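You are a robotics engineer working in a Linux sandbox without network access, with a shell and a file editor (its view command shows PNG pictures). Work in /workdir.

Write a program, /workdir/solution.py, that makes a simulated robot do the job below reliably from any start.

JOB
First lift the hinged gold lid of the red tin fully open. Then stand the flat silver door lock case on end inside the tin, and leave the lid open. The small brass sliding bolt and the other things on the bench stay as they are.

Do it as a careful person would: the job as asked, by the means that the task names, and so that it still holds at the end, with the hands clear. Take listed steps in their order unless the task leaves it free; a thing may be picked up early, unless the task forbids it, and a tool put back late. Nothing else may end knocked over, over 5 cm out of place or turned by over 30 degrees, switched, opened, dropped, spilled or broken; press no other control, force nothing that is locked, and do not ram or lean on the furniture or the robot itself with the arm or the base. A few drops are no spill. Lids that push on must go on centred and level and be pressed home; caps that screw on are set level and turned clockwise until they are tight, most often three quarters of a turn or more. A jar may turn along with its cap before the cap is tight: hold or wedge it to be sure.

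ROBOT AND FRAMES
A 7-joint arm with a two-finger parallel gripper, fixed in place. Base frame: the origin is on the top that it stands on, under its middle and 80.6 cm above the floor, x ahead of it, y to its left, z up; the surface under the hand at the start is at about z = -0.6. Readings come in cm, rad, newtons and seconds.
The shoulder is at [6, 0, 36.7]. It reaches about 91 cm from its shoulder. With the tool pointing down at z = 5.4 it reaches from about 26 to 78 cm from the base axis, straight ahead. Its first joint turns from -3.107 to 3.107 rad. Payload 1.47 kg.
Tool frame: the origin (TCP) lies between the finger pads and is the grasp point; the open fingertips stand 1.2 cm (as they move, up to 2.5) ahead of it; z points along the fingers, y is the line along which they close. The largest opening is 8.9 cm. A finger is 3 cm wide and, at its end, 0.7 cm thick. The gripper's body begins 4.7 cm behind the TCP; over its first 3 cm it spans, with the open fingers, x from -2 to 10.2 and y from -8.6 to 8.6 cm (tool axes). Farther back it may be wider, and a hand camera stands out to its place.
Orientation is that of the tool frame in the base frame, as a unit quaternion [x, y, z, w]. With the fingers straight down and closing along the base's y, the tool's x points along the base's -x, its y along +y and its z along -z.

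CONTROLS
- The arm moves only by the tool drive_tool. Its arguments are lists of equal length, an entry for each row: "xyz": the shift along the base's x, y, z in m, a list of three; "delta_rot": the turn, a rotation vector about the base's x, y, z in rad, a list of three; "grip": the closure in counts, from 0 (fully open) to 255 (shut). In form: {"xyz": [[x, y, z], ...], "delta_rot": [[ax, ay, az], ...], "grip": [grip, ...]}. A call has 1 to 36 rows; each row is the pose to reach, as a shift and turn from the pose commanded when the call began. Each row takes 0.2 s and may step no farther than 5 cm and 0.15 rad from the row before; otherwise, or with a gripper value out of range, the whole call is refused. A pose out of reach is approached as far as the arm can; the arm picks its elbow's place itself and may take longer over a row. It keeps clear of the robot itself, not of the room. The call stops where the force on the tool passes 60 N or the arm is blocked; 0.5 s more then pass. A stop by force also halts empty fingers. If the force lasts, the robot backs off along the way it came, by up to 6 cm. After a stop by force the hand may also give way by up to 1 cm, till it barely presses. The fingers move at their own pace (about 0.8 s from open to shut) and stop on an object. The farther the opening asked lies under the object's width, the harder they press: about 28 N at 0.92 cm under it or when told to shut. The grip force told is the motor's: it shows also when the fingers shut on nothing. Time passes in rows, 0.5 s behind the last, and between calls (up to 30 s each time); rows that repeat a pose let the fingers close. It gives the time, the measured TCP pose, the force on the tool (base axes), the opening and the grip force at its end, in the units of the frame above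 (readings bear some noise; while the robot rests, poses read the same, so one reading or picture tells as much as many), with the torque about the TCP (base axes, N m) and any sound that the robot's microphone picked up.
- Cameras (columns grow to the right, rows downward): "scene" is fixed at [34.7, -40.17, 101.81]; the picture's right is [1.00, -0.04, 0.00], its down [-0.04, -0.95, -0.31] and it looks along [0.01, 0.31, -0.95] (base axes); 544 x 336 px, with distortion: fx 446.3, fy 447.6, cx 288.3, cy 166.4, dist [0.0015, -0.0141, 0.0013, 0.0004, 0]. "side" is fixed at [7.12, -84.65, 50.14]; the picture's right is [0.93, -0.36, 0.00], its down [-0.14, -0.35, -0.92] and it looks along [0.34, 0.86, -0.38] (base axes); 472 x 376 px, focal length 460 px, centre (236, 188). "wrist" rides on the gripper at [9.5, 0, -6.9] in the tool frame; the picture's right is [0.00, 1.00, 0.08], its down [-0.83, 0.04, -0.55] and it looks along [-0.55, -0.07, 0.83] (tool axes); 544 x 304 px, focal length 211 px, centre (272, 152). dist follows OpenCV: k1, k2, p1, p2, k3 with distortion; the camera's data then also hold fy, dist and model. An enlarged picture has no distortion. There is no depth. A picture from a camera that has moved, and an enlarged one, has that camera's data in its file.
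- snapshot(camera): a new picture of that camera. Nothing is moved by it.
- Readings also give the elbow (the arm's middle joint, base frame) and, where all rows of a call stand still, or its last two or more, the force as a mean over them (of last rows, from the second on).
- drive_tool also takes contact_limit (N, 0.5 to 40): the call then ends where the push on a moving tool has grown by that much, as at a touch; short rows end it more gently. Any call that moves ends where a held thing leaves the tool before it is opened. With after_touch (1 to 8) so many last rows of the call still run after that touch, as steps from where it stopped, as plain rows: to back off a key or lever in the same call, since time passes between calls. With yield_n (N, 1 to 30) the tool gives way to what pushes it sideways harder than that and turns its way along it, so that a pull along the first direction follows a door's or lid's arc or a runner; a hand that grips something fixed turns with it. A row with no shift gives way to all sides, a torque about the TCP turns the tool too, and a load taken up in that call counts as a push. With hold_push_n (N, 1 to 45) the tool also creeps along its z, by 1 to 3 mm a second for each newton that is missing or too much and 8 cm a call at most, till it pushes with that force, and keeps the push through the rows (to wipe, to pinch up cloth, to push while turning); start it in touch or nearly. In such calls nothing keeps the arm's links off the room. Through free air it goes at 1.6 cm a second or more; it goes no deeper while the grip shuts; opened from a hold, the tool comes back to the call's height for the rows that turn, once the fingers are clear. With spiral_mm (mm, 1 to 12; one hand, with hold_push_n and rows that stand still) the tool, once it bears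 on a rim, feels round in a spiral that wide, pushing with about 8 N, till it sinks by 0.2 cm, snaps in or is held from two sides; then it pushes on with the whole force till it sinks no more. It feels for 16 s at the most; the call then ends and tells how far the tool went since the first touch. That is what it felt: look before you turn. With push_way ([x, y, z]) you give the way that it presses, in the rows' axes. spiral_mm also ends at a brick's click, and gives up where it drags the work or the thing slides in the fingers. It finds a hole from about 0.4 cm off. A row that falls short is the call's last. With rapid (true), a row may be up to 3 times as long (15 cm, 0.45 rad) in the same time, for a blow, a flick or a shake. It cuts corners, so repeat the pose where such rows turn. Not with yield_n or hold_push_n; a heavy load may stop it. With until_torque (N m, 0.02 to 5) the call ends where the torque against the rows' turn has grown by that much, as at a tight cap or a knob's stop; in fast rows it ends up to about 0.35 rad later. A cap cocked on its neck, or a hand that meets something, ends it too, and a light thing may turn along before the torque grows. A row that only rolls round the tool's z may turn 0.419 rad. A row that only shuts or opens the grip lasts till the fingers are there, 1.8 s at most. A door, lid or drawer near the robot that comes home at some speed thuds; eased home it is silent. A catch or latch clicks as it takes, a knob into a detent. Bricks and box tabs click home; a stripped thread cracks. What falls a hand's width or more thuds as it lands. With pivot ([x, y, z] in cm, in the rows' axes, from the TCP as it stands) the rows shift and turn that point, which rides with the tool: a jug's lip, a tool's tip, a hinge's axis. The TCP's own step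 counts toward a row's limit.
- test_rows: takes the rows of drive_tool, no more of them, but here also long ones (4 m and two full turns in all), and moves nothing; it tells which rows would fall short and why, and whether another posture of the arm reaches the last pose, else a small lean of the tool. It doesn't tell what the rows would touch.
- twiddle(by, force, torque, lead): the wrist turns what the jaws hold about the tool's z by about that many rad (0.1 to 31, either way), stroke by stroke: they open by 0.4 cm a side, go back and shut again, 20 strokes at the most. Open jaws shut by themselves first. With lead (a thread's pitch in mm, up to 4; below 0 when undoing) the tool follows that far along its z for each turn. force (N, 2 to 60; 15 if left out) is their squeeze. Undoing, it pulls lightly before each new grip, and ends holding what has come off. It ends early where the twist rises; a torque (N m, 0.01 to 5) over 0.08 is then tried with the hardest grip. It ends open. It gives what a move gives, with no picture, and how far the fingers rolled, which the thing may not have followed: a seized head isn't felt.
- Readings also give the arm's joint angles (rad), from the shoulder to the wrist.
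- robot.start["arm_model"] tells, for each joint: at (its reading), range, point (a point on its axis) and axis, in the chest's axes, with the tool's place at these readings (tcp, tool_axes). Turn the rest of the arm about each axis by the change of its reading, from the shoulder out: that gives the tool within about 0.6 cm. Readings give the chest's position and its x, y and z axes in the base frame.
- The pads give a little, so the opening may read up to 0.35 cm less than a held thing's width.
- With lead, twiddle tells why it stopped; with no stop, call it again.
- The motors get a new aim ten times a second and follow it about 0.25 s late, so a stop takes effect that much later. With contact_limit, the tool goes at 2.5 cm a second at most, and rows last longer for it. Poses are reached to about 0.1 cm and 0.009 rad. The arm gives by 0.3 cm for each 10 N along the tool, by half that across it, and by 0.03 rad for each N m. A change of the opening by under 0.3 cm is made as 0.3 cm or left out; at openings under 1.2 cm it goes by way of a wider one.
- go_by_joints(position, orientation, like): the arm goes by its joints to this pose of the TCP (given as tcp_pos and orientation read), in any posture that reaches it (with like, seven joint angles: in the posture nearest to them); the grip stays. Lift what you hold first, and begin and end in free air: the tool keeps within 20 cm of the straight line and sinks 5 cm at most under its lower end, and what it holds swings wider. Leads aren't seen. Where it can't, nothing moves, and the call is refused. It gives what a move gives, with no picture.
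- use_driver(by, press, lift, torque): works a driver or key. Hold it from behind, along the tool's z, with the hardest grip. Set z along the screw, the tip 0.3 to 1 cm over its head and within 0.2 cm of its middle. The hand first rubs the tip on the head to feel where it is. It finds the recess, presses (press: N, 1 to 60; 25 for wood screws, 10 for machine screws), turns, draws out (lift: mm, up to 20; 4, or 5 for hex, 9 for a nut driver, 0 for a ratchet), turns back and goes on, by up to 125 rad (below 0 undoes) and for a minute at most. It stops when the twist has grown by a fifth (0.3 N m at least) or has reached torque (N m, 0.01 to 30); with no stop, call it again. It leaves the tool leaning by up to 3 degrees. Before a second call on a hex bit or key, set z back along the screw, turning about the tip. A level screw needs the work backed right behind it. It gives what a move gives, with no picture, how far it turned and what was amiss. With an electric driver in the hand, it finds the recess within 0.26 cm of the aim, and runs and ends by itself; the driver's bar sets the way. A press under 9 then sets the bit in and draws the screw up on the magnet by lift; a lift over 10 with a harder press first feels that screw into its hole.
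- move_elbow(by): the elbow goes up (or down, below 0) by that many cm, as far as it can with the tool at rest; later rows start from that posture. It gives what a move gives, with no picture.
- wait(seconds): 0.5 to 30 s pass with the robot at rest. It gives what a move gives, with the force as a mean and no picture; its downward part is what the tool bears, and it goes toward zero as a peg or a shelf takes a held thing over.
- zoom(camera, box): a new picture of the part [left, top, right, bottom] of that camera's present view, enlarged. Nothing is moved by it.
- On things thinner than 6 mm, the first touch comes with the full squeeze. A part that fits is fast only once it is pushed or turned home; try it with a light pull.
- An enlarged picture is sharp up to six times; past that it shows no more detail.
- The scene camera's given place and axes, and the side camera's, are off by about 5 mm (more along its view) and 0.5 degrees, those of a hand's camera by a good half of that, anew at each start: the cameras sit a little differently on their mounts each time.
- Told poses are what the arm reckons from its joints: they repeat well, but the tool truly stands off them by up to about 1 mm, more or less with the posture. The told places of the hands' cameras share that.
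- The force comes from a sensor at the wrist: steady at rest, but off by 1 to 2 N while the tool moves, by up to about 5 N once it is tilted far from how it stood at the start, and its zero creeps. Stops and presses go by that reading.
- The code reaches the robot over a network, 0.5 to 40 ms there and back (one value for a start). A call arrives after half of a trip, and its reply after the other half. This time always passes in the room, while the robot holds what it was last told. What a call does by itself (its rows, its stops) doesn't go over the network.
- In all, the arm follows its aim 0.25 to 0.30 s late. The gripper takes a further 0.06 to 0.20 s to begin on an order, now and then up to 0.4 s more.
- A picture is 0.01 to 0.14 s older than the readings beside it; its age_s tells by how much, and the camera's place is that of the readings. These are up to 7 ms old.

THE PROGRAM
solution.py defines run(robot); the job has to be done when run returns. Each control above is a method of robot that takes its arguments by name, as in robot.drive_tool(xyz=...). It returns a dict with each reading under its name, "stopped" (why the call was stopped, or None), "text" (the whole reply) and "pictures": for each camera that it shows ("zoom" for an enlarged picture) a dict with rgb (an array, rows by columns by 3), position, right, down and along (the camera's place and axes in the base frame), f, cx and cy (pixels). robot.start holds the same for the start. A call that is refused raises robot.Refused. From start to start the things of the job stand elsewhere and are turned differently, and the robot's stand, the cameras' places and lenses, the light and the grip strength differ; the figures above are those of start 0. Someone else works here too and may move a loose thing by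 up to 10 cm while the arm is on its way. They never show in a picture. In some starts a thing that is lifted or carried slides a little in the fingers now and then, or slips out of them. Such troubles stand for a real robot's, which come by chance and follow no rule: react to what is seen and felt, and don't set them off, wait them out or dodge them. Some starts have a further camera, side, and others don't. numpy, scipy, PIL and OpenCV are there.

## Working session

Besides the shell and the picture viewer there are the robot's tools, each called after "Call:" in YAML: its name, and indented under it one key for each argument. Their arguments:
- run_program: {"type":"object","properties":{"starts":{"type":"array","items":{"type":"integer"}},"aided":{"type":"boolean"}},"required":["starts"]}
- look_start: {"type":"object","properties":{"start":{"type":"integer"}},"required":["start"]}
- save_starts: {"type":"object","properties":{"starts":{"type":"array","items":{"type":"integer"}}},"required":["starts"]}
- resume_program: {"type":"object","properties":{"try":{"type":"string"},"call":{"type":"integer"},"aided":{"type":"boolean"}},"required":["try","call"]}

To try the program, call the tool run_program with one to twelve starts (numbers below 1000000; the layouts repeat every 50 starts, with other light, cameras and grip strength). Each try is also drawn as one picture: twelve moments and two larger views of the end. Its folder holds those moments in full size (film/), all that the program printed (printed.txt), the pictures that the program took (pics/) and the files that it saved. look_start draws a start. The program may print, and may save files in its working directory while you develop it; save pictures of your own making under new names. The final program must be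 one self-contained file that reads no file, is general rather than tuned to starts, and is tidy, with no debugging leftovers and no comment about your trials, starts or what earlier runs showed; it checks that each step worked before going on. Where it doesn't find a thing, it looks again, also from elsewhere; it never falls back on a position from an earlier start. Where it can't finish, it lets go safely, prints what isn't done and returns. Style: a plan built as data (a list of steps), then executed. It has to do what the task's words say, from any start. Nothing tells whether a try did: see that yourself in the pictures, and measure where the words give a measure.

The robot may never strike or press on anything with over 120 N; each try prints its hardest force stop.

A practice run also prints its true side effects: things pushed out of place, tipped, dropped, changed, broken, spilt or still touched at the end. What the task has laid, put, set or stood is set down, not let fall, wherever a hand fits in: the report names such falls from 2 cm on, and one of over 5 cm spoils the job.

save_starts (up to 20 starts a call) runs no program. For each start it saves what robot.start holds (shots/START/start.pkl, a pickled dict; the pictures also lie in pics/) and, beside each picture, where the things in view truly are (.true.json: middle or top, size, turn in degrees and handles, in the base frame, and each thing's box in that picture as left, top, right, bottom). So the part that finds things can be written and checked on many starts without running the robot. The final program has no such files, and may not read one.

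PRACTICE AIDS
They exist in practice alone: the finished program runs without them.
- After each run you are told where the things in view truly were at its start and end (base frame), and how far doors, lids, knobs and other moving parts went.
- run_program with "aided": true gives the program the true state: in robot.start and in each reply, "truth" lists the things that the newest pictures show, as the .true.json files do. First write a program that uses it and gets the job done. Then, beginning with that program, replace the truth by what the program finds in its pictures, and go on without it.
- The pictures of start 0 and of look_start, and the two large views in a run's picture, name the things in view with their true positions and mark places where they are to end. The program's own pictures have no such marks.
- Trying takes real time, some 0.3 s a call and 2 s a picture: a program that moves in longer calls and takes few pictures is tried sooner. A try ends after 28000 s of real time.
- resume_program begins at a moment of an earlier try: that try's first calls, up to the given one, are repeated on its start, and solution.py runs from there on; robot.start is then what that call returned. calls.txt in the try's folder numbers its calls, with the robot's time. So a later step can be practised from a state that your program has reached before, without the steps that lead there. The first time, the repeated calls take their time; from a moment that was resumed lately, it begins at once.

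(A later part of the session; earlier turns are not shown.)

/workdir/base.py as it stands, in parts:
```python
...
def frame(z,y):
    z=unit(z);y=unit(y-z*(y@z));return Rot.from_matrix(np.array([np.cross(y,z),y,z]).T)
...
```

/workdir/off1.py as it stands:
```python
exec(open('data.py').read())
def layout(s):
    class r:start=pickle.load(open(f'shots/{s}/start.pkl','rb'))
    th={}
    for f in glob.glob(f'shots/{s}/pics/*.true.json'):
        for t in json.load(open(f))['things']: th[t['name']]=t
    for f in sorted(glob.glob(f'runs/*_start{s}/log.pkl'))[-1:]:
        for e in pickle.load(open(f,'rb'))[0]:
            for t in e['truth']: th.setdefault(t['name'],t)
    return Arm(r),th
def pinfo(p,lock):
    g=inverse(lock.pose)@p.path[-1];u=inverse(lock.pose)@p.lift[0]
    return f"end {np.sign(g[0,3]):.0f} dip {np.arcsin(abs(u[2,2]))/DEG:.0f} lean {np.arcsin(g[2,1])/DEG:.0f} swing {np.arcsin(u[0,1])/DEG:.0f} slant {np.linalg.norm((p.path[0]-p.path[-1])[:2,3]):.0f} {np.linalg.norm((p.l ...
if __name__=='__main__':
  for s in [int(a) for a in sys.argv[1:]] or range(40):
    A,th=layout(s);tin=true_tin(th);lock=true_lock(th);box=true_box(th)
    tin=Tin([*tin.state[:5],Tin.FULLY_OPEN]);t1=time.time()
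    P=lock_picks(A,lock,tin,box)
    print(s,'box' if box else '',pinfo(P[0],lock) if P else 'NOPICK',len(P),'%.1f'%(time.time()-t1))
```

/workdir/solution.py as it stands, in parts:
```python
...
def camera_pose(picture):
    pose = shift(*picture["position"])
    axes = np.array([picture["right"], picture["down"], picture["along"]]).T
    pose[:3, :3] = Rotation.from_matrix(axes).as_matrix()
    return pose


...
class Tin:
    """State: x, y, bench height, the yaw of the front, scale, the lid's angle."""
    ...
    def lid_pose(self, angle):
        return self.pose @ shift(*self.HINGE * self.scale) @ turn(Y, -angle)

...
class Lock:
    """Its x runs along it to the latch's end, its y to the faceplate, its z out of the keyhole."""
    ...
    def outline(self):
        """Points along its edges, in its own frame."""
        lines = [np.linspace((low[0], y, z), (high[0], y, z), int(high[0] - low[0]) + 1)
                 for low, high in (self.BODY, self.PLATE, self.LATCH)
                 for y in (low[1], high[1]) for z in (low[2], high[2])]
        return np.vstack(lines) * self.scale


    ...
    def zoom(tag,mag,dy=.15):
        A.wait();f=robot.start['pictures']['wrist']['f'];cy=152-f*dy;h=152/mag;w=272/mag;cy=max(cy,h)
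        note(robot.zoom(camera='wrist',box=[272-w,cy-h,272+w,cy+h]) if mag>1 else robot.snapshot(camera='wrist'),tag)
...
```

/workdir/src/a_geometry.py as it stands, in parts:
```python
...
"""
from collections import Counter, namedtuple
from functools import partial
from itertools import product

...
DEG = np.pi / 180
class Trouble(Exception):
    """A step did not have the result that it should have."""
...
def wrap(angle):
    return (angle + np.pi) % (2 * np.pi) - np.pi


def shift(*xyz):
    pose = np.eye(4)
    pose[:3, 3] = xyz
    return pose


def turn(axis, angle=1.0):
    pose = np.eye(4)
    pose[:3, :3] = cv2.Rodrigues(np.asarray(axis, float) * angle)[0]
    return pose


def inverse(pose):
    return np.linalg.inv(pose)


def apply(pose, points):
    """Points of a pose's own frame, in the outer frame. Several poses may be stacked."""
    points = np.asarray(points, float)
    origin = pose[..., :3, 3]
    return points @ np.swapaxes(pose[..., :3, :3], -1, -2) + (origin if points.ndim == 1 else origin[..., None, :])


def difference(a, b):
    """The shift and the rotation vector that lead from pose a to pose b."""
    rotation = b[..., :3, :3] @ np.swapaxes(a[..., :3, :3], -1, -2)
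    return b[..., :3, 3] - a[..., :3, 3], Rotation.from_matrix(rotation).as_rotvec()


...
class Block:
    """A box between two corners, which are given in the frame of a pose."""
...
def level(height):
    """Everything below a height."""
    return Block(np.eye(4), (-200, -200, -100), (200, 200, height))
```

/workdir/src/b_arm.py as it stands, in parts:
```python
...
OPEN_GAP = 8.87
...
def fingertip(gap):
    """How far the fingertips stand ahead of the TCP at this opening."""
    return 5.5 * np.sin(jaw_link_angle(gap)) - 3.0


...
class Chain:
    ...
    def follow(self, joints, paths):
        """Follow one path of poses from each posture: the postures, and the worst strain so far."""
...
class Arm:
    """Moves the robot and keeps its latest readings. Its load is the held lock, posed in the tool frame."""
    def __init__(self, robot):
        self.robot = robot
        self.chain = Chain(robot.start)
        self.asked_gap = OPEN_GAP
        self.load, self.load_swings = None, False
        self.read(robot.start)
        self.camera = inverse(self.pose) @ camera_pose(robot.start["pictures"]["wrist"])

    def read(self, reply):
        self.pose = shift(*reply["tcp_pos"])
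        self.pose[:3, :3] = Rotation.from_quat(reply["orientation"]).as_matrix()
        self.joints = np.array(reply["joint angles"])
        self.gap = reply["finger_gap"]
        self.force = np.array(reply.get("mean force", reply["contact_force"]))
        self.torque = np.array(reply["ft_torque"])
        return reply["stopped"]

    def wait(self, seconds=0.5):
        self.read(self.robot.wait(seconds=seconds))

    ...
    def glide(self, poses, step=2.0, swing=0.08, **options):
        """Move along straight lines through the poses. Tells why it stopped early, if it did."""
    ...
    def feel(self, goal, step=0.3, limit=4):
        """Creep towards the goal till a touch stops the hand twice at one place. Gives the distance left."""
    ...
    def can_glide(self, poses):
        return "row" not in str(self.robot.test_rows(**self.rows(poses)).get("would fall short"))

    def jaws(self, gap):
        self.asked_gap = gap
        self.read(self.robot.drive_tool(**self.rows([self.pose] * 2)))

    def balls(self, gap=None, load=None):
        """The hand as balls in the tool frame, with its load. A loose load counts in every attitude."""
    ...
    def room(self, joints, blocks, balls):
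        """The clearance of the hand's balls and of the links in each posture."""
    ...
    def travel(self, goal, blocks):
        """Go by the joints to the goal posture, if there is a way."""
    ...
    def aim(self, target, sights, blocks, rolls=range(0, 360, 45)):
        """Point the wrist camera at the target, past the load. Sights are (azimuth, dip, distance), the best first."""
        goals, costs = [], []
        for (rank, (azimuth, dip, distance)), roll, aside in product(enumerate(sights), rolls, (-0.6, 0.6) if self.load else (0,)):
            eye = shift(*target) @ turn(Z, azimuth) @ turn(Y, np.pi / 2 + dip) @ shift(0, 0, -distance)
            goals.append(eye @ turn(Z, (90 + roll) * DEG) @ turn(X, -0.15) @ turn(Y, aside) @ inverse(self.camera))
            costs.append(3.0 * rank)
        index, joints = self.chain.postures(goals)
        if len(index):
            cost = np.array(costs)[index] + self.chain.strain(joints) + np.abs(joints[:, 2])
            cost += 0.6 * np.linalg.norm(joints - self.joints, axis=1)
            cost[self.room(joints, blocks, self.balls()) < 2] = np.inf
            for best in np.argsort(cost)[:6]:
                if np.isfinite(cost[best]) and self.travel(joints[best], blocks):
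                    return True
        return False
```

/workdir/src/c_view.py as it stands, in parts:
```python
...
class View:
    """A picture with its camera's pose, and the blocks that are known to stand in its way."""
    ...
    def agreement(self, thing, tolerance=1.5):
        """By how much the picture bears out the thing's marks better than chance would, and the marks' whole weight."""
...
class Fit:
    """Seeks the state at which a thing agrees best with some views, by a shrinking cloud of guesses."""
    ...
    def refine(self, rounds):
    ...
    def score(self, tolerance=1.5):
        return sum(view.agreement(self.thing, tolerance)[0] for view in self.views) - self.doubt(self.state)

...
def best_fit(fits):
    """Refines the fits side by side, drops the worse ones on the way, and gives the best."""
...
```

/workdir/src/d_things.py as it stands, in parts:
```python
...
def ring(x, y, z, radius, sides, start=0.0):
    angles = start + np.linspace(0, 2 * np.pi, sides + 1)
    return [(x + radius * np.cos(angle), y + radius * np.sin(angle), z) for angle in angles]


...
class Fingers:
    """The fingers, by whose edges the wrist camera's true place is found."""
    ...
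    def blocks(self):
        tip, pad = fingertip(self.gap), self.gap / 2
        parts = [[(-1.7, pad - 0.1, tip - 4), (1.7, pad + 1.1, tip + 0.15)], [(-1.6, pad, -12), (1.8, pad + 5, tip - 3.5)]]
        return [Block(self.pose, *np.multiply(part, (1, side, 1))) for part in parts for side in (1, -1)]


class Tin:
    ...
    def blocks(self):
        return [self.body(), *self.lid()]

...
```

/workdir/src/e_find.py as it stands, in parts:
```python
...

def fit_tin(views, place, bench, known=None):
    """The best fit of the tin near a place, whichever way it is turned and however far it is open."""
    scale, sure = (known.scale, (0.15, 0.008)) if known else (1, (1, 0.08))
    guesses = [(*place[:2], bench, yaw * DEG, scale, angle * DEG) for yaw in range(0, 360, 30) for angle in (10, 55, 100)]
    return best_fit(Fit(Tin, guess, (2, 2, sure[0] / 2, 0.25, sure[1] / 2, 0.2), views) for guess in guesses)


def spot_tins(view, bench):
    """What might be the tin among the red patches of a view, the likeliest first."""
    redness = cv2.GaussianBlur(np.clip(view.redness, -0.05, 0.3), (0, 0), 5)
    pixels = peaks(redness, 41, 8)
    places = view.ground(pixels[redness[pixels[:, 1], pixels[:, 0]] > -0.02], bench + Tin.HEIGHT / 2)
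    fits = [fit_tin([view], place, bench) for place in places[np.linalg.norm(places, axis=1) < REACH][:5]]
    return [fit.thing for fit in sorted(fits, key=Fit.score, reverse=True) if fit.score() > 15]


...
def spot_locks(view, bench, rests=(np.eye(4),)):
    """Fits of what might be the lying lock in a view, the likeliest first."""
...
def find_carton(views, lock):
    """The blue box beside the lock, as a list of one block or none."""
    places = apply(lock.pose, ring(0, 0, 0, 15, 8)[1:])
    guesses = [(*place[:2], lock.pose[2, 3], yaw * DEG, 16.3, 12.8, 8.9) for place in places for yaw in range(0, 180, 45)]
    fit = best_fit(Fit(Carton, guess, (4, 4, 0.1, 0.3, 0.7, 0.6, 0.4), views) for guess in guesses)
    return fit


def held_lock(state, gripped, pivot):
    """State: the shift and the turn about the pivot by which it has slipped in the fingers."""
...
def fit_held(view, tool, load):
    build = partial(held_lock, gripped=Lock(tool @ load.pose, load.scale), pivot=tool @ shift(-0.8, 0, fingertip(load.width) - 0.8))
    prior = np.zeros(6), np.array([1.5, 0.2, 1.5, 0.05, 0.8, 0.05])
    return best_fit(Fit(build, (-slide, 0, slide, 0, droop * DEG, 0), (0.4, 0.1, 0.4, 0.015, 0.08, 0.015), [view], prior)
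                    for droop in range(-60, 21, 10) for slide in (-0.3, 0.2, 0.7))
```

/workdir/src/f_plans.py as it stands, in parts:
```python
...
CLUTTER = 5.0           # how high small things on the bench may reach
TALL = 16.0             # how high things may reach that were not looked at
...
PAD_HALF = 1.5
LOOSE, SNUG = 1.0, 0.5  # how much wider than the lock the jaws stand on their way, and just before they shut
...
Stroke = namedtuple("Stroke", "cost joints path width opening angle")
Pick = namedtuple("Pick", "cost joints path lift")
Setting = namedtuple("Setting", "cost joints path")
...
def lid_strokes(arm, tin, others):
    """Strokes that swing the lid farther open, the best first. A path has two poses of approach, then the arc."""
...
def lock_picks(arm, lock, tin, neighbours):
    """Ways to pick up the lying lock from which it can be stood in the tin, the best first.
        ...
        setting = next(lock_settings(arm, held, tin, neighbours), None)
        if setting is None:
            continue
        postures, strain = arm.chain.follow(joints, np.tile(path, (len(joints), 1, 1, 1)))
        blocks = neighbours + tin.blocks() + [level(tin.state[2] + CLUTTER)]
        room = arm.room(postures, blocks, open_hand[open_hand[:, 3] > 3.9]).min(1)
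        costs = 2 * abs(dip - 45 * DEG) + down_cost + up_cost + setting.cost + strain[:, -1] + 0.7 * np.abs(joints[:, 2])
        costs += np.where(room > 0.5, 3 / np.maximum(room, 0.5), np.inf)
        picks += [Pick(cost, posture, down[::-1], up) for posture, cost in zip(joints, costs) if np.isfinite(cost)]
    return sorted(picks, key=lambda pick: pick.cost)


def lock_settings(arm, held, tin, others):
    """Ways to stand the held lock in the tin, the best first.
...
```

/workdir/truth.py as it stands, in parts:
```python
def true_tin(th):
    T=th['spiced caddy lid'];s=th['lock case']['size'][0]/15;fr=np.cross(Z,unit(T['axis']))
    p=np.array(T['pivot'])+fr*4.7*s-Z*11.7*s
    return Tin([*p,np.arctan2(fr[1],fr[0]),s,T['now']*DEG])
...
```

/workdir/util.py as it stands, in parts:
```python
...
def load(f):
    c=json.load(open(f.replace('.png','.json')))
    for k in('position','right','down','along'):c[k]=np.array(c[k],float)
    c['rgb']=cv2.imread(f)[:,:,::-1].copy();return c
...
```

```bash
cd /workdir && python - <<'EOF'
import glob,json,collections
c=collections.Counter()
for f in glob.glob('shots/*/pics/*scene.true.json'):
    for t in json.load(open(f))['things']:
        if t['name']=='spiced caddy lid': c[str({k:v for k,v in t.items() if k in('range','limits','travel')})]+=1;T=t
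print(c,T)
s=open('src/f_plans.py').read()
s=s.replace('"cost joints path lift")','"cost joints path lift load")').replace("Pick(cost, posture, down[::-1], up)","Pick(cost, posture, down[::-1], up, held)")
open('src/f_plans.py','w').write(s)
s=open('src/b_arm.py').read()
s=s.replace("cost[self.room(joints, blocks, self.balls()) < 2] = np.inf","cost[self.room(joints, blocks, self.balls(None if self.load else OPEN_GAP)) < 2] = np.inf")
s=s.replace("""self.travel(joints[best], blocks):
                    return True""","""self.travel(joints[best], blocks):
                    if not self.load and self.asked_gap < OPEN_GAP:
                        self.jaws(OPEN_GAP)
                    return True""")
open('src/b_arm.py','w').write(s)
s=open('src/e_find.py').read()
s=s.replace("""    return fit


def held_lock""","""    if fit.share() < 0.25:
        return []
    half = fit.thing.size / 2 + 0.2
    return [Block(fit.thing.pose, half * (-1, -1, 0), half * (1, 1, 2))]


def held_lock""")
s=s.replace("""(-slide, 0, slide, 0, droop * DEG, 0)""","(x, 0, z, 0, droop * DEG, 0)").replace("for droop in range(-60, 21, 10) for slide in (-0.3, 0.2, 0.7)","for droop in range(-80, 41, 10) for x, z in ((0, 0), (-0.6, 0.6), (0.5, -0.5), (0.7, 0.7), (-0.7, -0.7))")
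s=s.replace("fit.score() > 15","fit.score() > 25")
s=s.replace('''def fit_tin(''','''def fit_fingers(views, gap):
    """The views' poses are given in the tool frame. State: how far the fingers seem to stand from their place."""
    return best_fit(Fit(lambda state: Fingers(shift(*state), gap), guess, (0.15, 0.15, 0.15), views, (0, 0.5))
                    for guess in product((-0.25, 0.25), repeat=3))


def fit_tin(''')
open('src/e_find.py','w').write(s)
EOF
cat > src/g_job.py <<'EOF'
# ---------------------------------------------------------------- looking

class Eyes:
    """Takes the pictures."""

    def __init__(self, arm):
        self.arm, self.robot = arm, arm.robot
        self.first = self.robot.start["pictures"]
        self.offset = None

    @staticmethod
    def view(picture, pose, screens=()):
        return View(picture["rgb"], pose, picture["f"], (picture["cx"], picture["cy"]), screens)

    def calibrate(self):
        """Find by the open fingers how far the wrist camera sits from its told place."""
        pictures = [self.robot.snapshot(camera="wrist")["pictures"]["wrist"]]
        if abs(self.robot.start["finger_gap"] - self.arm.gap) < 0.1:
            pictures.append(self.first["wrist"])
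        fit = fit_fingers([self.view(picture, self.arm.camera) for picture in pictures], self.arm.gap)
        if fit.share() < 0.25:
            raise Trouble("the fingers do not show clearly")
        self.offset = -fit.state

    def fixed(self):
        """Views of the fixed cameras, taken as enlargements because those have no distortion."""
        for name, first in self.first.items():
            if name != "wrist":
                picture = self.robot.zoom(camera=name, box=[0, 0, *first["rgb"].shape[1::-1]])["pictures"]["zoom"]
                yield self.view(picture, camera_pose(picture))

    def framing(self, points):
        """The box of the wrist picture that shows the points with a margin."""
        first = self.first["wrist"]
        local = apply(inverse(self.arm.pose @ self.arm.camera), points)
        pixels = (first["cx"], first["cy"]) + first["f"] * local[:, :2] / np.maximum(local[:, 2:], 1)
        whole = np.array(first["rgb"].shape[1::-1])
        size = whole * np.clip(((np.ptp(pixels, axis=0) + 50) / whole).max(), 0.55, 1)
        corner = np.clip((pixels.min(0) + pixels.max(0) - size) / 2, 0, whole - size)
        return [int(round(value)) for value in (*corner, *corner + size)]

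    def wrist(self, around=None, screens=(), load_hides=True):
        """A view of the wrist camera, enlarged around some points if they are given."""
        arm = self.arm
        arm.wait()
        if around is None:
            picture = self.robot.snapshot(camera="wrist")["pictures"]["wrist"]
        else:
            picture = self.robot.zoom(camera="wrist", box=self.framing(around))["pictures"]["zoom"]
        screens = [*screens, *Fingers(arm.pose, arm.gap).blocks()]
        if arm.load and load_hides:
            screens += Lock(arm.pose @ arm.load.pose, arm.load.scale).screens()
        return self.view(picture, shift(*arm.pose[:3, :3] @ self.offset) @ camera_pose(picture), screens)


# ---------------------------------------------------------------- the job

# Places on the bench to look at in a search: bearing from the shoulder in degrees, and distance.
LOOKOUTS = [(-30, 58), (15, 62), (-75, 52), (-30, 38), (-15, 78), (60, 55), (-55, 75), (-115, 50)]


class Job:
    """What is known of the bench, and the actions of the plan."""

    def __init__(self, robot):
        self.arm = Arm(robot)
        self.eyes = Eyes(self.arm)
        self.bench = 0.0
        self.tin, self.tin_is_seen = None, False
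        self.lock, self.lock_is_seen = None, False
        self.neighbours = []
        self.pick = None
        self.lock_is_stood = False
        self.setbacks = 0

    def obstacles(self, tin=None):
        tin = tin or self.tin
        if tin is None:
            return [level(self.bench + 2.2 * Tin.HEIGHT)]
        return [*tin.blocks(), *self.neighbours, level(self.bench + (CLUTTER + 1 if self.arm.load else TALL))]

    def begin(self, options):
        """Travel to the start of the best option that the arm can follow. After setbacks others come first."""
        options = deque(islice(options, 12))
        options.rotate(-3 * max(self.setbacks - 1, 0))
        for option in options:
            if self.arm.travel(option.joints, self.obstacles()) and self.arm.can_glide(option.path):
                return option
        raise Trouble("the hand finds no clear way there")

    def look_at(self, target, sights, tin=None):
        """Sights are (azimuth from the target's bearing, dip) in degrees, and distance."""
        bearing = self.arm.chain.bearing(target)
        sights = [(bearing + azimuth * DEG, dip * DEG, distance) for azimuth, dip, distance in sights]
        return self.arm.aim(target, sights, self.obstacles(tin))

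    def go_to_lookout(self, bearing, distance):
        target = self.arm.chain.points[0] * (1, 1, 0) + apply(turn(Z, bearing * DEG), distance * X)
        sights = [(bearing * DEG, dip * DEG, 56) for dip in (55, 70, 85)]
        return self.arm.aim(target, sights, self.obstacles(), rolls=(-20, 20, 160, 180, 200))

    def far_views(self):
        """Views of the bench from one place after another."""
        for lookout in LOOKOUTS:
            if self.go_to_lookout(*lookout):
                yield self.eyes.wrist()
                yield from self.eyes.fixed()

    def calibrate(self):
        self.go_to_lookout(*LOOKOUTS[self.setbacks])
        self.eyes.calibrate()

    # ---- the tin

    def tin_guesses(self):
        if self.tin:
            yield self.tin
        for view in self.far_views():
            yield from spot_tins(view, self.bench)[:1]

    def find_tin(self):
        for guess in self.tin_guesses():
            corners = np.vstack([block.corners() for block in guess.blocks()])
            middle, distance = (corners.min(0) + corners.max(0)) / 2, 21 + 0.75 * np.ptp(corners[:, 2])
            sides = [[(side * azimuth, dip, distance) for azimuth, dip in ((60, 45), (45, 45), (25, 45), (45, 65))] for side in (1, -1)]
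            views = [self.eyes.wrist(corners, self.neighbours) for sights in sides if self.look_at(middle, sights, guess)]
            fit = fit_tin(views, guess.state, self.bench, self.tin) if len(views) >= (1 if self.tin else 2) else None
            if fit and fit.share() > 0.33:
                self.tin, self.tin_is_seen, self.bench = fit.thing, True, fit.state[2]
                return
        raise Trouble("it is nowhere to be seen")

    def tin_is_in_place(self):
        fit = Fit(Tin, self.tin.state, (0.2, 0.2, 0.1, 0.01, 0.003, 0.015), [self.eyes.wrist()]).refine(5)
        return fit.share() > 0.25 and np.linalg.norm((fit.state - self.tin.state)[:3]) < 0.6

    def lid_is_open(self):
        """With the lock in the hand the lid cannot be swung, so then a little less will do for the while."""
        return self.tin.angle > Tin.FULLY_OPEN - (30 if self.arm.load else 3) * DEG

    def swing_lid(self):
        arm, tin = self.arm, self.tin
        self.put_back()
        arm.jaws(4.5)
        stroke = self.begin(lid_strokes(arm, tin, self.neighbours))
        near, grasp, *arc = stroke.path[1:]
        self.tin_is_seen = False
        arm.jaws(stroke.opening)
        try:
            for pose in (near, grasp):
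                if arm.feel(pose, step=0.5) > 0.3 or not self.tin_is_in_place():
                    raise Trouble("the lid is not where it was")
            arm.jaws(0)
            if not max(stroke.width - 0.4, 0.15) < arm.gap < stroke.width + 0.5:
                raise Trouble("the fingers missed the lid")
            if arm.glide(arc, 1.5, 0.06):
                raise Trouble("the swing was stopped")
            arm.glide([tin.lid_pose(min(stroke.angle, Tin.FULLY_OPEN)) @ inverse(tin.lid_pose(stroke.angle)) @ arc[-1]])
        finally:
            arm.jaws(stroke.opening)
            away = arm.pose @ shift(0, 0, -4)
            arm.glide([away, shift(0, 0, 6) @ away], 1.2)

    # ---- the lock on the bench

    def lock_guesses(self):
        if self.lock:
            yield self.lock.pose[:3, 3]
        for view in self.far_views():
            yield from [fit.state[:3] for fit in spot_locks(view, self.bench)[:1] if fit.score() > 18]

    def find_lock(self):
        screens = self.tin.blocks()
        for guess in self.lock_guesses():
            if not self.look_at(guess, [(30, dip, 34) for dip in (80, 70, 60)] + [(0, 55, 42), (0, 80, 45)]):
                continue
            views = [self.eyes.wrist(ring(*guess, 14, 8), screens)]
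            fits = spot_locks(views[0], self.bench)
            if not fits or fits[0].share() < 0.33:
                continue
            found = fits[0]
            place, side = found.state[:3], np.sign(wrap(self.arm.chain.bearing(found.state) - self.arm.chain.bearing(self.tin.state)))
            if self.look_at(place + 2 * Z, [(side * azimuth, 50, 36) for azimuth in (10, 30, 50, -20)]):
                views.append(self.eyes.wrist(ring(*place + 2 * Z, 16, 8), screens))
            self.neighbours = find_carton(views, found.thing) or self.neighbours
            self.lock = Fit(found.build, found.state, (0.1, 0.1, 0.1, 0.01, 0.01), views).refine(5).thing
            self.lock_is_seen = True
            return
        raise Trouble("it is nowhere to be seen")

    def lock_is_in_place(self):
        lock = self.lock
        build = partial(held_lock, gripped=lock, pivot=lock.pose)
        fit = Fit(build, np.zeros(6), (0.2, 0.2, 0.1, 0.003, 0.003, 0.015), [self.eyes.wrist()]).refine(5)
        return fit.share() > 0.3 and np.linalg.norm(fit.state[:3]) < 0.5

    def pick_lock(self):
        arm, lock = self.arm, self.lock
        self.lock_is_seen = False
        arm.jaws(lock.width + LOOSE)
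        self.pick = pick = self.begin(lock_picks(arm, lock, self.tin, self.neighbours))
        try:
            self.come_down(pick)
        except Trouble:
            arm.glide([pose for pose in pick.path[::-1] if pose[2, 3] > arm.pose[2, 3]] or pick.path[:1], 1.2)
            raise
        arm.load, arm.load_swings = pick.load, False
        arm.glide(pick.lift[1:], 1.2)
        self.see_load()
        if arm.load_swings:
            arm.glide([shift(0, 0, 8) @ arm.pose], 1.2)

    def come_down(self, pick):
        """Go down a pick's path, making sure that the lock is still there, and shut the jaws on it."""
        arm, lock = self.arm, self.lock
        entry, seat = pick.path[-1], pick.lift[0]
        if arm.glide(pick.path[1:-2], 0.5, contact_limit=6) or not self.lock_is_in_place():
            raise Trouble("the lock case is not where it was")
        free = arm.torque
        if arm.feel(pick.path[-2]) > 0.3 or arm.feel(entry, 0.2) > 0.3:
            blocked = np.sign((arm.torque - free) @ lock.pose[:3, 0])
            if self.lock_is_in_place():
                self.draw_aside(entry, -1.4 * blocked * lock.pose[:3, 1])
            raise Trouble("a finger came down on something")
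        if not self.lock_is_in_place():
            raise Trouble("the lock case is not where it was")
        if np.linalg.norm(difference(entry, seat)[1]) > DEG:
            arm.jaws(lock.width + SNUG)
            arm.feel(seat, limit=8)
        arm.jaws(0)
        if abs(arm.gap - lock.width) > 0.5:
            arm.jaws(lock.width + LOOSE)
            raise Trouble("the fingers missed the lock case")

    def draw_aside(self, entry, way):
        """Pinch the lock by the ridge of its faceplate, and draw that end over the bench."""
        arm, lock = self.arm, self.lock
        corner = apply(entry, (-PAD_HALF, 0, fingertip(0.3)))
        ridge = apply(inverse(lock.pose), corner)[0], Lock.PLATE[:, 1].mean() * lock.scale, Lock.BODY[1, 2] * lock.scale + 0.15
        pinch = shift(*apply(lock.pose, ridge) - corner) @ entry
        arm.glide([shift(0, 0, 4.5) @ entry], 1)
        arm.jaws(1.5)
        if arm.feel(shift(0, 0, 2) @ pinch) < 0.3 and arm.feel(pinch, 0.2) < 0.4:
            arm.jaws(0)
            arm.feel(shift(*way) @ arm.pose, limit=8)
            arm.jaws(1.5)

    # ---- the lock in the hand

    def see_load(self):
        """Measure how the lock sits in the fingers. Tells by how much it has slipped since the last time."""
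        arm = self.arm
        fit = fit_held(self.eyes.wrist(load_hides=False), arm.pose, self.pick.load)
        if self.load_is_lost() or fit.share() < 0.3:
            raise Trouble("the lock case does not sit in the fingers as it should")
        before, arm.load = arm.load, Lock(inverse(arm.pose) @ fit.thing.pose, arm.load.scale)
        arm.load_swings |= abs(fit.state[4]) > 20 * DEG
        return np.linalg.norm(apply(arm.load.pose - before.pose, before.outline()), axis=1).max()

    def load_is_lost(self):
        return self.arm.load is not None and self.arm.gap < self.arm.load.width - 1

    def stand_lock(self):
        arm = self.arm
        for _ in range(4):
            setting = self.begin(lock_settings(arm, arm.load, self.tin, self.neighbours))
            if self.see_load() < 0.6:
                break
            arm.load_swings = False
        else:
            raise Trouble("the lock case keeps slipping")
        above, seat = setting.path[[0, -1]]
        self.tin_is_seen = False
        try:
            if not self.tin_is_in_place() and not self.setbacks:
                raise Trouble("the tin is not where it was")
            if arm.feel(shift(0, 0, 1) @ seat, limit=3) > 0.3 + self.setbacks / 2 or not self.tin_is_in_place():
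                raise Trouble("the lock case did not go into the tin")
            arm.feel(shift(0, 0, -0.8) @ seat, 0.08, limit=3)
            if self.load_is_lost():
                raise Trouble("the lock case slipped out")
        except Trouble:
            arm.glide([above], 0.8)
            raise
        arm.jaws(arm.gap + 0.6)
        self.lock, arm.load, self.lock_is_stood = Lock(arm.pose @ arm.load.pose, arm.load.scale), None, True
        arm.glide([shift(0, 0, 5) @ arm.pose], 0.5)
        arm.glide([above])

    def put_back(self):
        """Lay a held lock down where it was picked up."""
        arm = self.arm
        if arm.load is None:
            return
        if arm.travel(self.pick.joints, self.obstacles()):
            arm.glide(self.pick.lift[:0:-1], 0.5, contact_limit=10)
        arm.feel(shift(0, 0, self.bench - arm.pose[2, 3]) @ arm.pose)
        arm.jaws(arm.gap + SNUG)
        arm.load = None
        arm.glide([shift(0, 0, 12) @ arm.pose], 0.5, contact_limit=10)

    def take_stock(self):
        """After a setback: is the lock still in the hand?"""
        self.arm.wait()
        if self.load_is_lost():
            self.lock = Lock(shift(*self.arm.pose[:2, 3], self.bench), self.lock.scale)
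            self.arm.load, self.tin_is_seen = None, False


# ---------------------------------------------------------------- the plan

Step = namedtuple("Step", "name act is_done tries")

PLAN = [
    Step("check the wrist camera", Job.calibrate, lambda job: job.eyes.offset is not None, 4),
    Step("find the red tin", Job.find_tin, lambda job: job.tin_is_seen, 20),
    Step("find the lock case", Job.find_lock, lambda job: job.lock_is_seen or job.arm.load or job.lock_is_stood, 10),
    Step("open the lid fully", Job.swing_lid, Job.lid_is_open, 8),
    Step("pick up the lock case", Job.pick_lock, lambda job: job.arm.load or job.lock_is_stood, 8),
    Step("stand the lock case in the tin", Job.stand_lock, lambda job: job.lock_is_stood, 6),
]


def run(robot):
    """Always works at the first step whose result does not hold, so what comes undone is done again."""
    job = Job(robot)
    tries, setbacks = Counter(), Counter()
    while step := next((step for step in PLAN if not step.is_done(job)), None):
        if tries[step] == step.tries:
            with suppress(Trouble, robot.Refused):
                job.put_back()
            print("Not done:", "; ".join(later.name for later in PLAN[PLAN.index(step):]))
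            return
        tries[step] += 1
        job.setbacks = setbacks[step]
        try:
            step.act(job)
        except (Trouble, robot.Refused) as trouble:
            print(f"Could not {step.name}: {trouble}")
            setbacks[step] += 1
            job.take_stock()
    print("Done: the lid is open and the lock case stands in the tin.")
EOF
sed -i 's/^from collections import Counter, namedtuple/from collections import Counter, deque, namedtuple\nfrom contextlib import suppress/; s/^from itertools import product/from itertools import islice, product/' src/a_geometry.py
cat > dev_log.py <<'EOF'

# ===== development wrapper: logs pictures, fits and (if aided) the truth; the job itself uses none of it
import pickle,traceback,sys,time
np.set_printoptions(precision=2,suppress=True,linewidth=200)
_run=run
def run(robot):
    log=[];th={};out=[];J=[];tag=['start'];T0=time.time();last={}
    def P(*a):out.append(' '.join(str(x) for x in a))
    def note(r,name):
        for t in r.get('truth') or []:th[t['name']]=t
        A=J[0].arm if J else Arm(robot)
        f=sys._getframe();names=[]
        while f:names.append(f.f_code.co_name);f=f.f_back
        tg=next((n for n in names if hasattr(Job,n) and n!='__init__'),'start')
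        for k,p in r['pictures'].items():log.append(dict(tag=tg,step=tag[0],cam=k,src=name,pic=p,tool=A.pose.copy(),gap=A.gap,truth=r.get('truth') or [],th=dict(th),load=A.load and (A.load.pose,A.load.scale),offset=J and J[0].eyes.offset,tin=J and J[0].tin and J[0].tin.state,lock=J and J[0].lock and (J[0].lock.pose,J[0].lock.scale)))
    class R:
        start=robot.start;Refused=robot.Refused;n=0
        def __getattr__(s,name):
            def call(**k):
                R.n+=1
                try:r=getattr(robot,name)(**k)
                except robot.Refused as e:P('  refused',name,str(e)[:90]);raise
                if name=='test_rows' and 'row' in str(r.get('would fall short')):P('  short',str(r.get('would fall short'))[:150])
                if r.get('stopped'):P('  stop#%d'%R.n,name,r['stopped'][:70],r['tcp_pos'],r['contact_force'],r['ft_torque'])
                if r.get('sound'):P('  sound',r['sound'])
                if name in('zoom','snapshot'):note(r,k['camera'])
                return r
            return call
    def wrap_(cls,name,after):
        f=getattr(cls,name) if cls else globals()[name]
        def g(*a,**k):
            r=f(*a,**k)
            try:after(r,*a)
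            except Exception as e:P('  (%s)'%name,repr(e))
            return r
        setattr(cls,name,g) if cls else globals().__setitem__(name,g)
    def share(r,f):
        t=f.thing;o=''
        if isinstance(t,Tin) and 'spiced caddy lid' in th and 'lock case' in th:d=t.state-true_tin(th).state;d[3]=wrap(d[3]);o='err %s'%(d*[1,1,1,57,10,57])
        if isinstance(t,Lock) and 'lock case' in th:o='err %s s%.3f'%(apply(t.pose,(0,0,1.1*t.scale))-th['lock case']['centre'],t.scale-max(th['lock case']['size'])/15)
        P('  [%d]'%(len(log)-1),type(t).__name__,'%.2f/%.0f'%(r,sum(v.agreement(t)[1] for v in f.views)),f.state,o)
    wrap_(Job,'__init__',lambda r,j,*a:J.append(j));wrap_(Fit,'share',share)
    def begun(o,j,*a):
        if isinstance(o,Pick):
            g=inverse(j.lock.pose)@o.path[-1];u=inverse(j.lock.pose)@o.lift[0]
            P(f"  end {np.sign(g[0,3]):.0f} dip {np.arcsin(abs(u[2,2]))/DEG:.0f} lean {np.arcsin(g[2,1])/DEG:.0f} swing {np.arcsin(u[0,1])/DEG:.0f} c{o.cost:.1f}")
        elif isinstance(o,Stroke):P('  width %.1f to %.0f c%.1f'%(o.width,o.angle/DEG,o.cost),(inverse(j.tin.lid_pose(j.tin.angle))@o.path[2])[:3,2])
        else:P('  c%.1f'%o.cost,(inverse(j.tin.pose)@o.path[-1])[:3,2])
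    wrap_(Job,'begin',begun);wrap_(Arm,'jaws',lambda r,a,g:g==0 and P('  gap',a.gap));wrap_(Arm,'feel',lambda r,a,*x:r>.2 and P('  left %.2f'%r,a.force))
    def stepper(s):
        def act(j):tag[0]=s.act.__name__;P(tag[0],'#%d'%R.n,'%.0fs'%(time.time()-T0));s.act(j)
        return s._replace(act=act)
    PLAN[:]=[stepper(s) for s in PLAN]
    import builtins
    globals()['print']=lambda *a:(P('>>',*a),builtins.print(*a))
    note(robot.start,'start')
    try:_run(R())
    except Exception:P(traceback.format_exc());builtins.print('CRASH',traceback.format_exc()[-300:])
    finally:
        P('end #%d %.0fs'%(R.n,time.time()-T0));pickle.dump((log,th),open('log.pkl','wb'));open('dev.txt','w').write('\n'.join(out)+'\n')
EOF
sed -i "s/s=th\['lock case'\]\['size'\]\[0\]\/15/s=max(th['lock case']['size'])\/15/" truth.py
cat > mk.sh <<'EOF'
#!/bin/sh
# mk.sh [final]
if [ "$1" = final ]; then cat src/[a-g]_*.py > solution.py; else cat src/[a-g]_*.py truth.py dev_log.py > solution.py; fi
python -c "import solution"
EOF
chmod +x mk.sh; ./mk.sh
```

```text
Counter({'{}': 46}) {'name': 'spiced caddy lid', 'centre': [70.2, 11.3, 10.4], 'handles': [[74.4, 8.8, 10.4]], 'moves': 'turns', 'axis': [-0.51, -0.86, 0.0], 'pivot': [66.3, 13.6, 10.1], 'now': -0.0, 'shut_open': [0.0, 105.0], 'box': [276, 234, 335, 292]}
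```

Call:
run_program:
  starts: [28,27,1]
  aided: true

```text
start 28: the program crashed; ended at 137 s after 88 calls; force stops 0; side effects: none; picture: runs/010_start28/film.png
truly, at the start (base frame, cm): spiced caddy lid middle [52.3, -14.9, 11.1], turned to -0.0 degrees (shut 0.0, open 105.0); lock case middle [63.5, -3.2, 0.6], turned -15.0 degrees; inside of the spiced caddy top [52.2, -14.8, -0.3], turned 18.0 degrees; spiced tea caddy middle [52.2, -14.8, 5.1], turned 18.0 degrees; blue clamp jaw middle [38.5, -1.6, 0.5], slid to -3.32 (shut -3.3, open 10.4)
truly, at the end (base frame, cm): spiced caddy lid middle [50.3, -8.8, 15.2], turned to 103.9 degrees (shut 0.0, open 105.0); lock case middle [50.9, -14.2, 7.0], turned -6.0 degrees; inside of the spiced caddy top [52.2, -14.4, -0.3], turned 19.0 degrees; gauge fence middle [38.4, 9.2, 1.6], slid to 0.0 (shut 0.0, open 8.0); bolt knob middle [48.7, 3.8, 0.8], slid to -0.0 (shut 0.0, open 2.9); pencil gauge middle [36.5, 11.6, 1.6], turned -52.0 degrees; barrel bolt middle [49.2, 3.7, 0.4], turned -11.0 degrees; blue clamp jaw middle [38.5, -1.6, 0.5], slid to -3.32 (shut -3.3, open 10.4); sliding clamp middle [38.5, -3.4, 0.5], turned -54.0 degrees; strap hinge leaf middle [45.3, 17.7, -0.3], turned to -0.0 degrees (shut 0.0, open 175.0); grinding disc middle [66.5, 14.1, 8.4], turned -33.0 degrees; lock latch middle [53.9, -13.7, 4.7], slid to -0.0 (shut 0.0, open 1.1); strap hinge middle [43.0, 24.5, -0.3], turned -72.0 degrees; spiced tea caddy middle [52.2, -14.4, 5.1], turned 19.0 degrees; steel butt hinge leaf middle [35.7, 24.9, -0.3], turned to -0.0 degrees (shut 0.0, open 175.0); large screw box middle [67.4, 12.1, 3.8], turned -55.0 degrees
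truly, parts that move: spiced caddy lid turns from 0 (shut) to 105 (open) degrees: -0 at the start, -0 to 105 on the way, 103.9 at the end; blue clamp jaw slides from -33 (shut) to 104 (open) mm: -33.2 at the start, -33.2 to -33.2 on the way, -33.2 at the end; caliper jaw slides from 0 (shut) to 110 (open) mm: -0 at the start, -0 to -0 on the way, -0 at the end; bolt knob slides from 0 (shut) to 29 (open) mm: -0 at the start, -0 to -0 on the way, -0 at the end; lock latch slides from 0 (shut) to 11 (open) mm: -0 at the start, -0 to -0 on the way, -0 at the end; gauge fence slides from 0 (shut) to 80 (open) mm: 0 at the start, 0 to 0 on the way, 0 at the end; strap hinge leaf turns from 0 (shut) to 175 (open) degrees: -0 at the start, -0 to -0 on the way, -0 at the end; steel butt hinge leaf turns from 0 (shut) to 175 (open) degrees: -0 at the start, -0 to -0 on the way, -0 at the end
Done: the lid is open and the lock case stands in the tin.
Traceback (most recent call last):
  File "solution.py", line 1407, in run
    P('end #%d %.0fs'%(R.n,time.time()-T0));pickle.dump((log,th),open('log.pkl','wb'));open('dev.txt','w').write('\n'.join(out)+'\n')
                                            ~~~~~~~~~~~^^^^^^^^^^^^^^^^^^^^^^^^^^^^^^^
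_pickle.PicklingError: Can't pickle <class '<run_path>.Job'>: import of module '<run_path>' failed

start 27: the program crashed; ended at 146 s after 91 calls; force stops 0; side effects: none; picture: runs/010_start27/film.png
truly, at the start (base frame, cm): spiced caddy lid middle [74.5, -41.6, 13.2], turned to 17.7 degrees (shut 0.0, open 105.0); lock case middle [84.0, -19.5, 0.2], turned -7.0 degrees
truly, at the end (base frame, cm): spiced caddy lid middle [78.5, -36.6, 16.2], turned to 104.6 degrees (shut 0.0, open 105.0); lock case middle [76.1, -19.0, 0.2], turned -11.0 degrees; inside of the spiced caddy top [74.6, -41.8, -0.7], turned -37.0 degrees; bolt knob middle [67.1, -22.3, 0.4], slid to -0.0 (shut 0.0, open 3.1); barrel bolt middle [67.6, -22.6, 0.0], turned -36.0 degrees; grinding disc middle [79.5, -5.8, 7.7], turned 15.0 degrees; lock latch middle [79.4, -16.4, 0.0], slid to -0.0 (shut 0.0, open 1.2); large screw box middle [81.6, -6.5, 3.2], turned -7.0 degrees; blue clamp jaw middle [55.5, -18.0, 0.1], slid to -3.62 (shut -3.6, open 11.4); door spindle middle [84.3, -24.7, -0.6], turned -6.0 degrees; gauge fence middle [55.8, -6.7, 1.2], slid to 0.0 (shut 0.0, open 8.4); strap hinge leaf middle [64.0, -0.8, -0.8], turned to -0.0 degrees (shut 0.0, open 175.0); sliding clamp middle [55.8, -20.0, 0.1], turned -46.0 degrees; door spindle middle [87.6, -28.6, -0.6], turned 24.0 degrees; spiced tea caddy middle [74.6, -41.8, 5.1], turned -37.0 degrees; pencil gauge middle [53.7, -4.3, 1.2], turned -48.0 degrees
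truly, parts that move: spiced caddy lid turns from 0 (shut) to 105 (open) degrees: 17.7 at the start, 17 to 105 on the way, 104.6 at the end; top leg of the rule turns from 0 (shut) to 180 (open) degrees: 0 at the start, 0 to 0 on the way, 0 at the end; third leg of the rule turns from 0 (shut) to 180 (open) degrees: 0 at the start, 0 to 0 on the way, 0 at the end; second leg of the rule turns from 0 (shut) to 180 (open) degrees: 0 at the start, 0 to 0 on the way, 0 at the end; caliper jaw slides from 0 (shut) to 110 (open) mm: -0 at the start, -0 to -0 on the way, -0 at the end; red clamp jaw slides from -36 (shut) to 114 (open) mm: -36.2 at the start, -36.2 to -36.2 on the way, -36.2 at the end; bolt knob slides from 0 (shut) to 31 (open) mm: -0 at the start, -0 to -0 on the way, -0 at the end; blue clamp jaw slides from -36 (shut) to 114 (open) mm: -36.2 at the start, -36.2 to -36.2 on the way, -36.2 at the end
Could not pick up the lock case: the lock case is not where it was
Could not stand the lock case in the tin: the hand finds no clear way there
Could not stand the lock case in the tin: the hand finds no clear way there
Could not stand the lock case in the tin: the hand finds no clear way there
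Could not stand the lock case in the tin: the hand finds no clear way there
Could not stand the lock case in the tin: the hand finds no clear way there
Could not stand the lock case in the tin: the hand finds no clear way there
Not done: stand the lock case in the tin
Traceback (most recent call last):
  File "solution.py", line 1407, in run
    P('end #%d %.0fs'%(R.n,time.time()-T0));pickle.dump((log,th),open('log.pkl','wb'));open('dev.txt','w').write('\n'.join(out)+'\n')
                                            ~~~~~~~~~~~^^^^^^^^^^^^^^^^^^^^^^^^^^^^^^^
_pickle.PicklingError: Can't pickle <class '<run_path>.Job'>: import of module '<run_path>' failed

start 1: the program crashed; ended at 355 s after 234 calls; force stops 0; side effects: none; picture: runs/010_start1/film.png
truly, at the start (base frame, cm): spiced caddy lid middle [11.9, -53.4, 12.4], turned to 6.7 degrees (shut 0.0, open 105.0); lock case middle [51.1, -48.8, 0.8], turned -49.0 degrees; masking film roll middle [60.5, -12.8, 7.1], turned -124.0 degrees; grinding disc middle [60.9, -34.7, 9.0], turned -69.0 degrees; gauge fence middle [37.4, -22.8, 1.9], slid to 0.0 (shut 0.0, open 8.5); pencil gauge middle [37.3, -19.6, 1.8], turned -89.0 degrees; strap hinge leaf middle [49.9, -23.1, -0.2], turned to -0.0 degrees (shut 0.0, open 175.0); strap hinge middle [48.5, -16.5, -0.2], turned -78.0 degrees; large screw box middle [60.5, -36.9, 4.2], turned -91.0 degrees; steel butt hinge leaf middle [50.3, -6.7, -0.2], turned to -0.0 degrees (shut 0.0, open 175.0); blue clamp jaw middle [30.4, -28.1, 0.7], slid to -3.5 (shut -3.5, open 11.0); sliding clamp middle [29.3, -29.7, 0.7], turned -89.0 degrees; backing pad middle [64.4, -21.5, 0.8], turned -89.0 degrees; bolt knob middle [34.8, -37.5, 1.1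], slid to -0.0 (shut 0.0, open 3.2); bevel tongue middle [37.7, -0.9, 1.6], turned to 0.0 degrees (shut 0.0, open 90.0); steel butt hinge middle [50.0, -3.0, -0.2], turned -84.0 degrees
truly, at the end (base frame, cm): spiced caddy lid middle [18.4, -53.5, 16.2], turned to 104.7 degrees (shut 0.0, open 105.0); lock case middle [13.2, -53.1, 6.9], turned -104.0 degrees; inside of the spiced caddy top [12.1, -53.4, -0.1], turned -91.0 degrees; bolt knob middle [34.8, -37.5, 1.1], slid to -0.0 (shut 0.0, open 3.2); barrel bolt middle [34.6, -38.0, 0.7], turned -112.0 degrees; blue clamp jaw middle [30.4, -28.1, 0.7], slid to -3.5 (shut -3.5, open 11.0); digital caliper middle [19.1, -34.9, 0.2], turned -77.0 degrees; sliding clamp middle [29.3, -29.7, 0.7], turned -89.0 degrees; caliper jaw middle [19.0, -28.6, 0.4], slid to -0.0 (shut 0.0, open 11.0); gauge fence middle [37.4, -22.8, 1.9], slid to 0.0 (shut 0.0, open 8.5); pencil gauge middle [37.3, -19.6, 1.8], turned -89.0 degrees; spiced tea caddy middle [12.1, -53.4, 5.5], turned -91.0 degrees; lock latch middle [12.8, -56.5, 5.0], slid to 0.19 (shut 0.0, open 1.1); door spindle middle [46.6, -52.4, 0.1], turned -46.0 degrees; grinding disc middle [60.9, -34.7, 9.0], turned -69.0 degrees; strap hinge leaf middle [49.9, -23.1, -0.2], turned to -0.0 degrees (shut 0.0, open 175.0)
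truly, parts that move: spiced caddy lid turns from 0 (shut) to 105 (open) degrees: 6.7 at the start, 6.6 to 105 on the way, 104.7 at the end; gauge fence slides from 0 (shut) to 85 (open) mm: 0 at the start, 0 to 0 on the way, 0 at the end; strap hinge leaf turns from 0 (shut) to 175 (open) degrees: -0 at the start, -0 to -0 on the way, -0 at the end; steel butt hinge leaf turns from 0 (shut) to 175 (open) degrees: -0 at the start, -0 to -0 on the way, -0 at the end; blue clamp jaw slides from -35 (shut) to 110 (open) mm: -35 at the start, -35 to -35 on the way, -35 at the end; bolt knob slides from 0 (shut) to 32 (open) mm: -0 at the start, -0 to -0 on the way, -0 at the end; bevel tongue turns from 0 (shut) to 90 (open) degrees: 0 at the start, 0 to 0 on the way, 0 at the end; red clamp jaw slides from -35 (shut) to 110 (open) mm: -35 at the start, -35 to -35 on the way, -35 at the end
Could not pick up the lock case: the lock case is not where it was
Could not pick up the lock case: the lock case does not sit in the fingers as it should
Could not pick up the lock case: the lock case does not sit in the fingers as it should
Could not pick up the lock case: the lock case does not sit in the fingers as it should
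Done: the lid is open and the lock case stands in the tin.
Traceback (most recent call last):
  File "solution.py", line 1407, in run
    P('end #%d %.0fs'%(R.n,time.time()-T0));pickle.dump((log,th),open('log.pkl','wb'));open('dev.txt','w').write('\n'.join(out)+'\n')
                                            ~~~~~~~~~~~^^^^^^^^^^^^^^^^^^^^^^^^^^^^^^^
_pickle.PicklingError: Can't pickle <class '<run_path>.Job'>: import of module '<run_path>' failed
```

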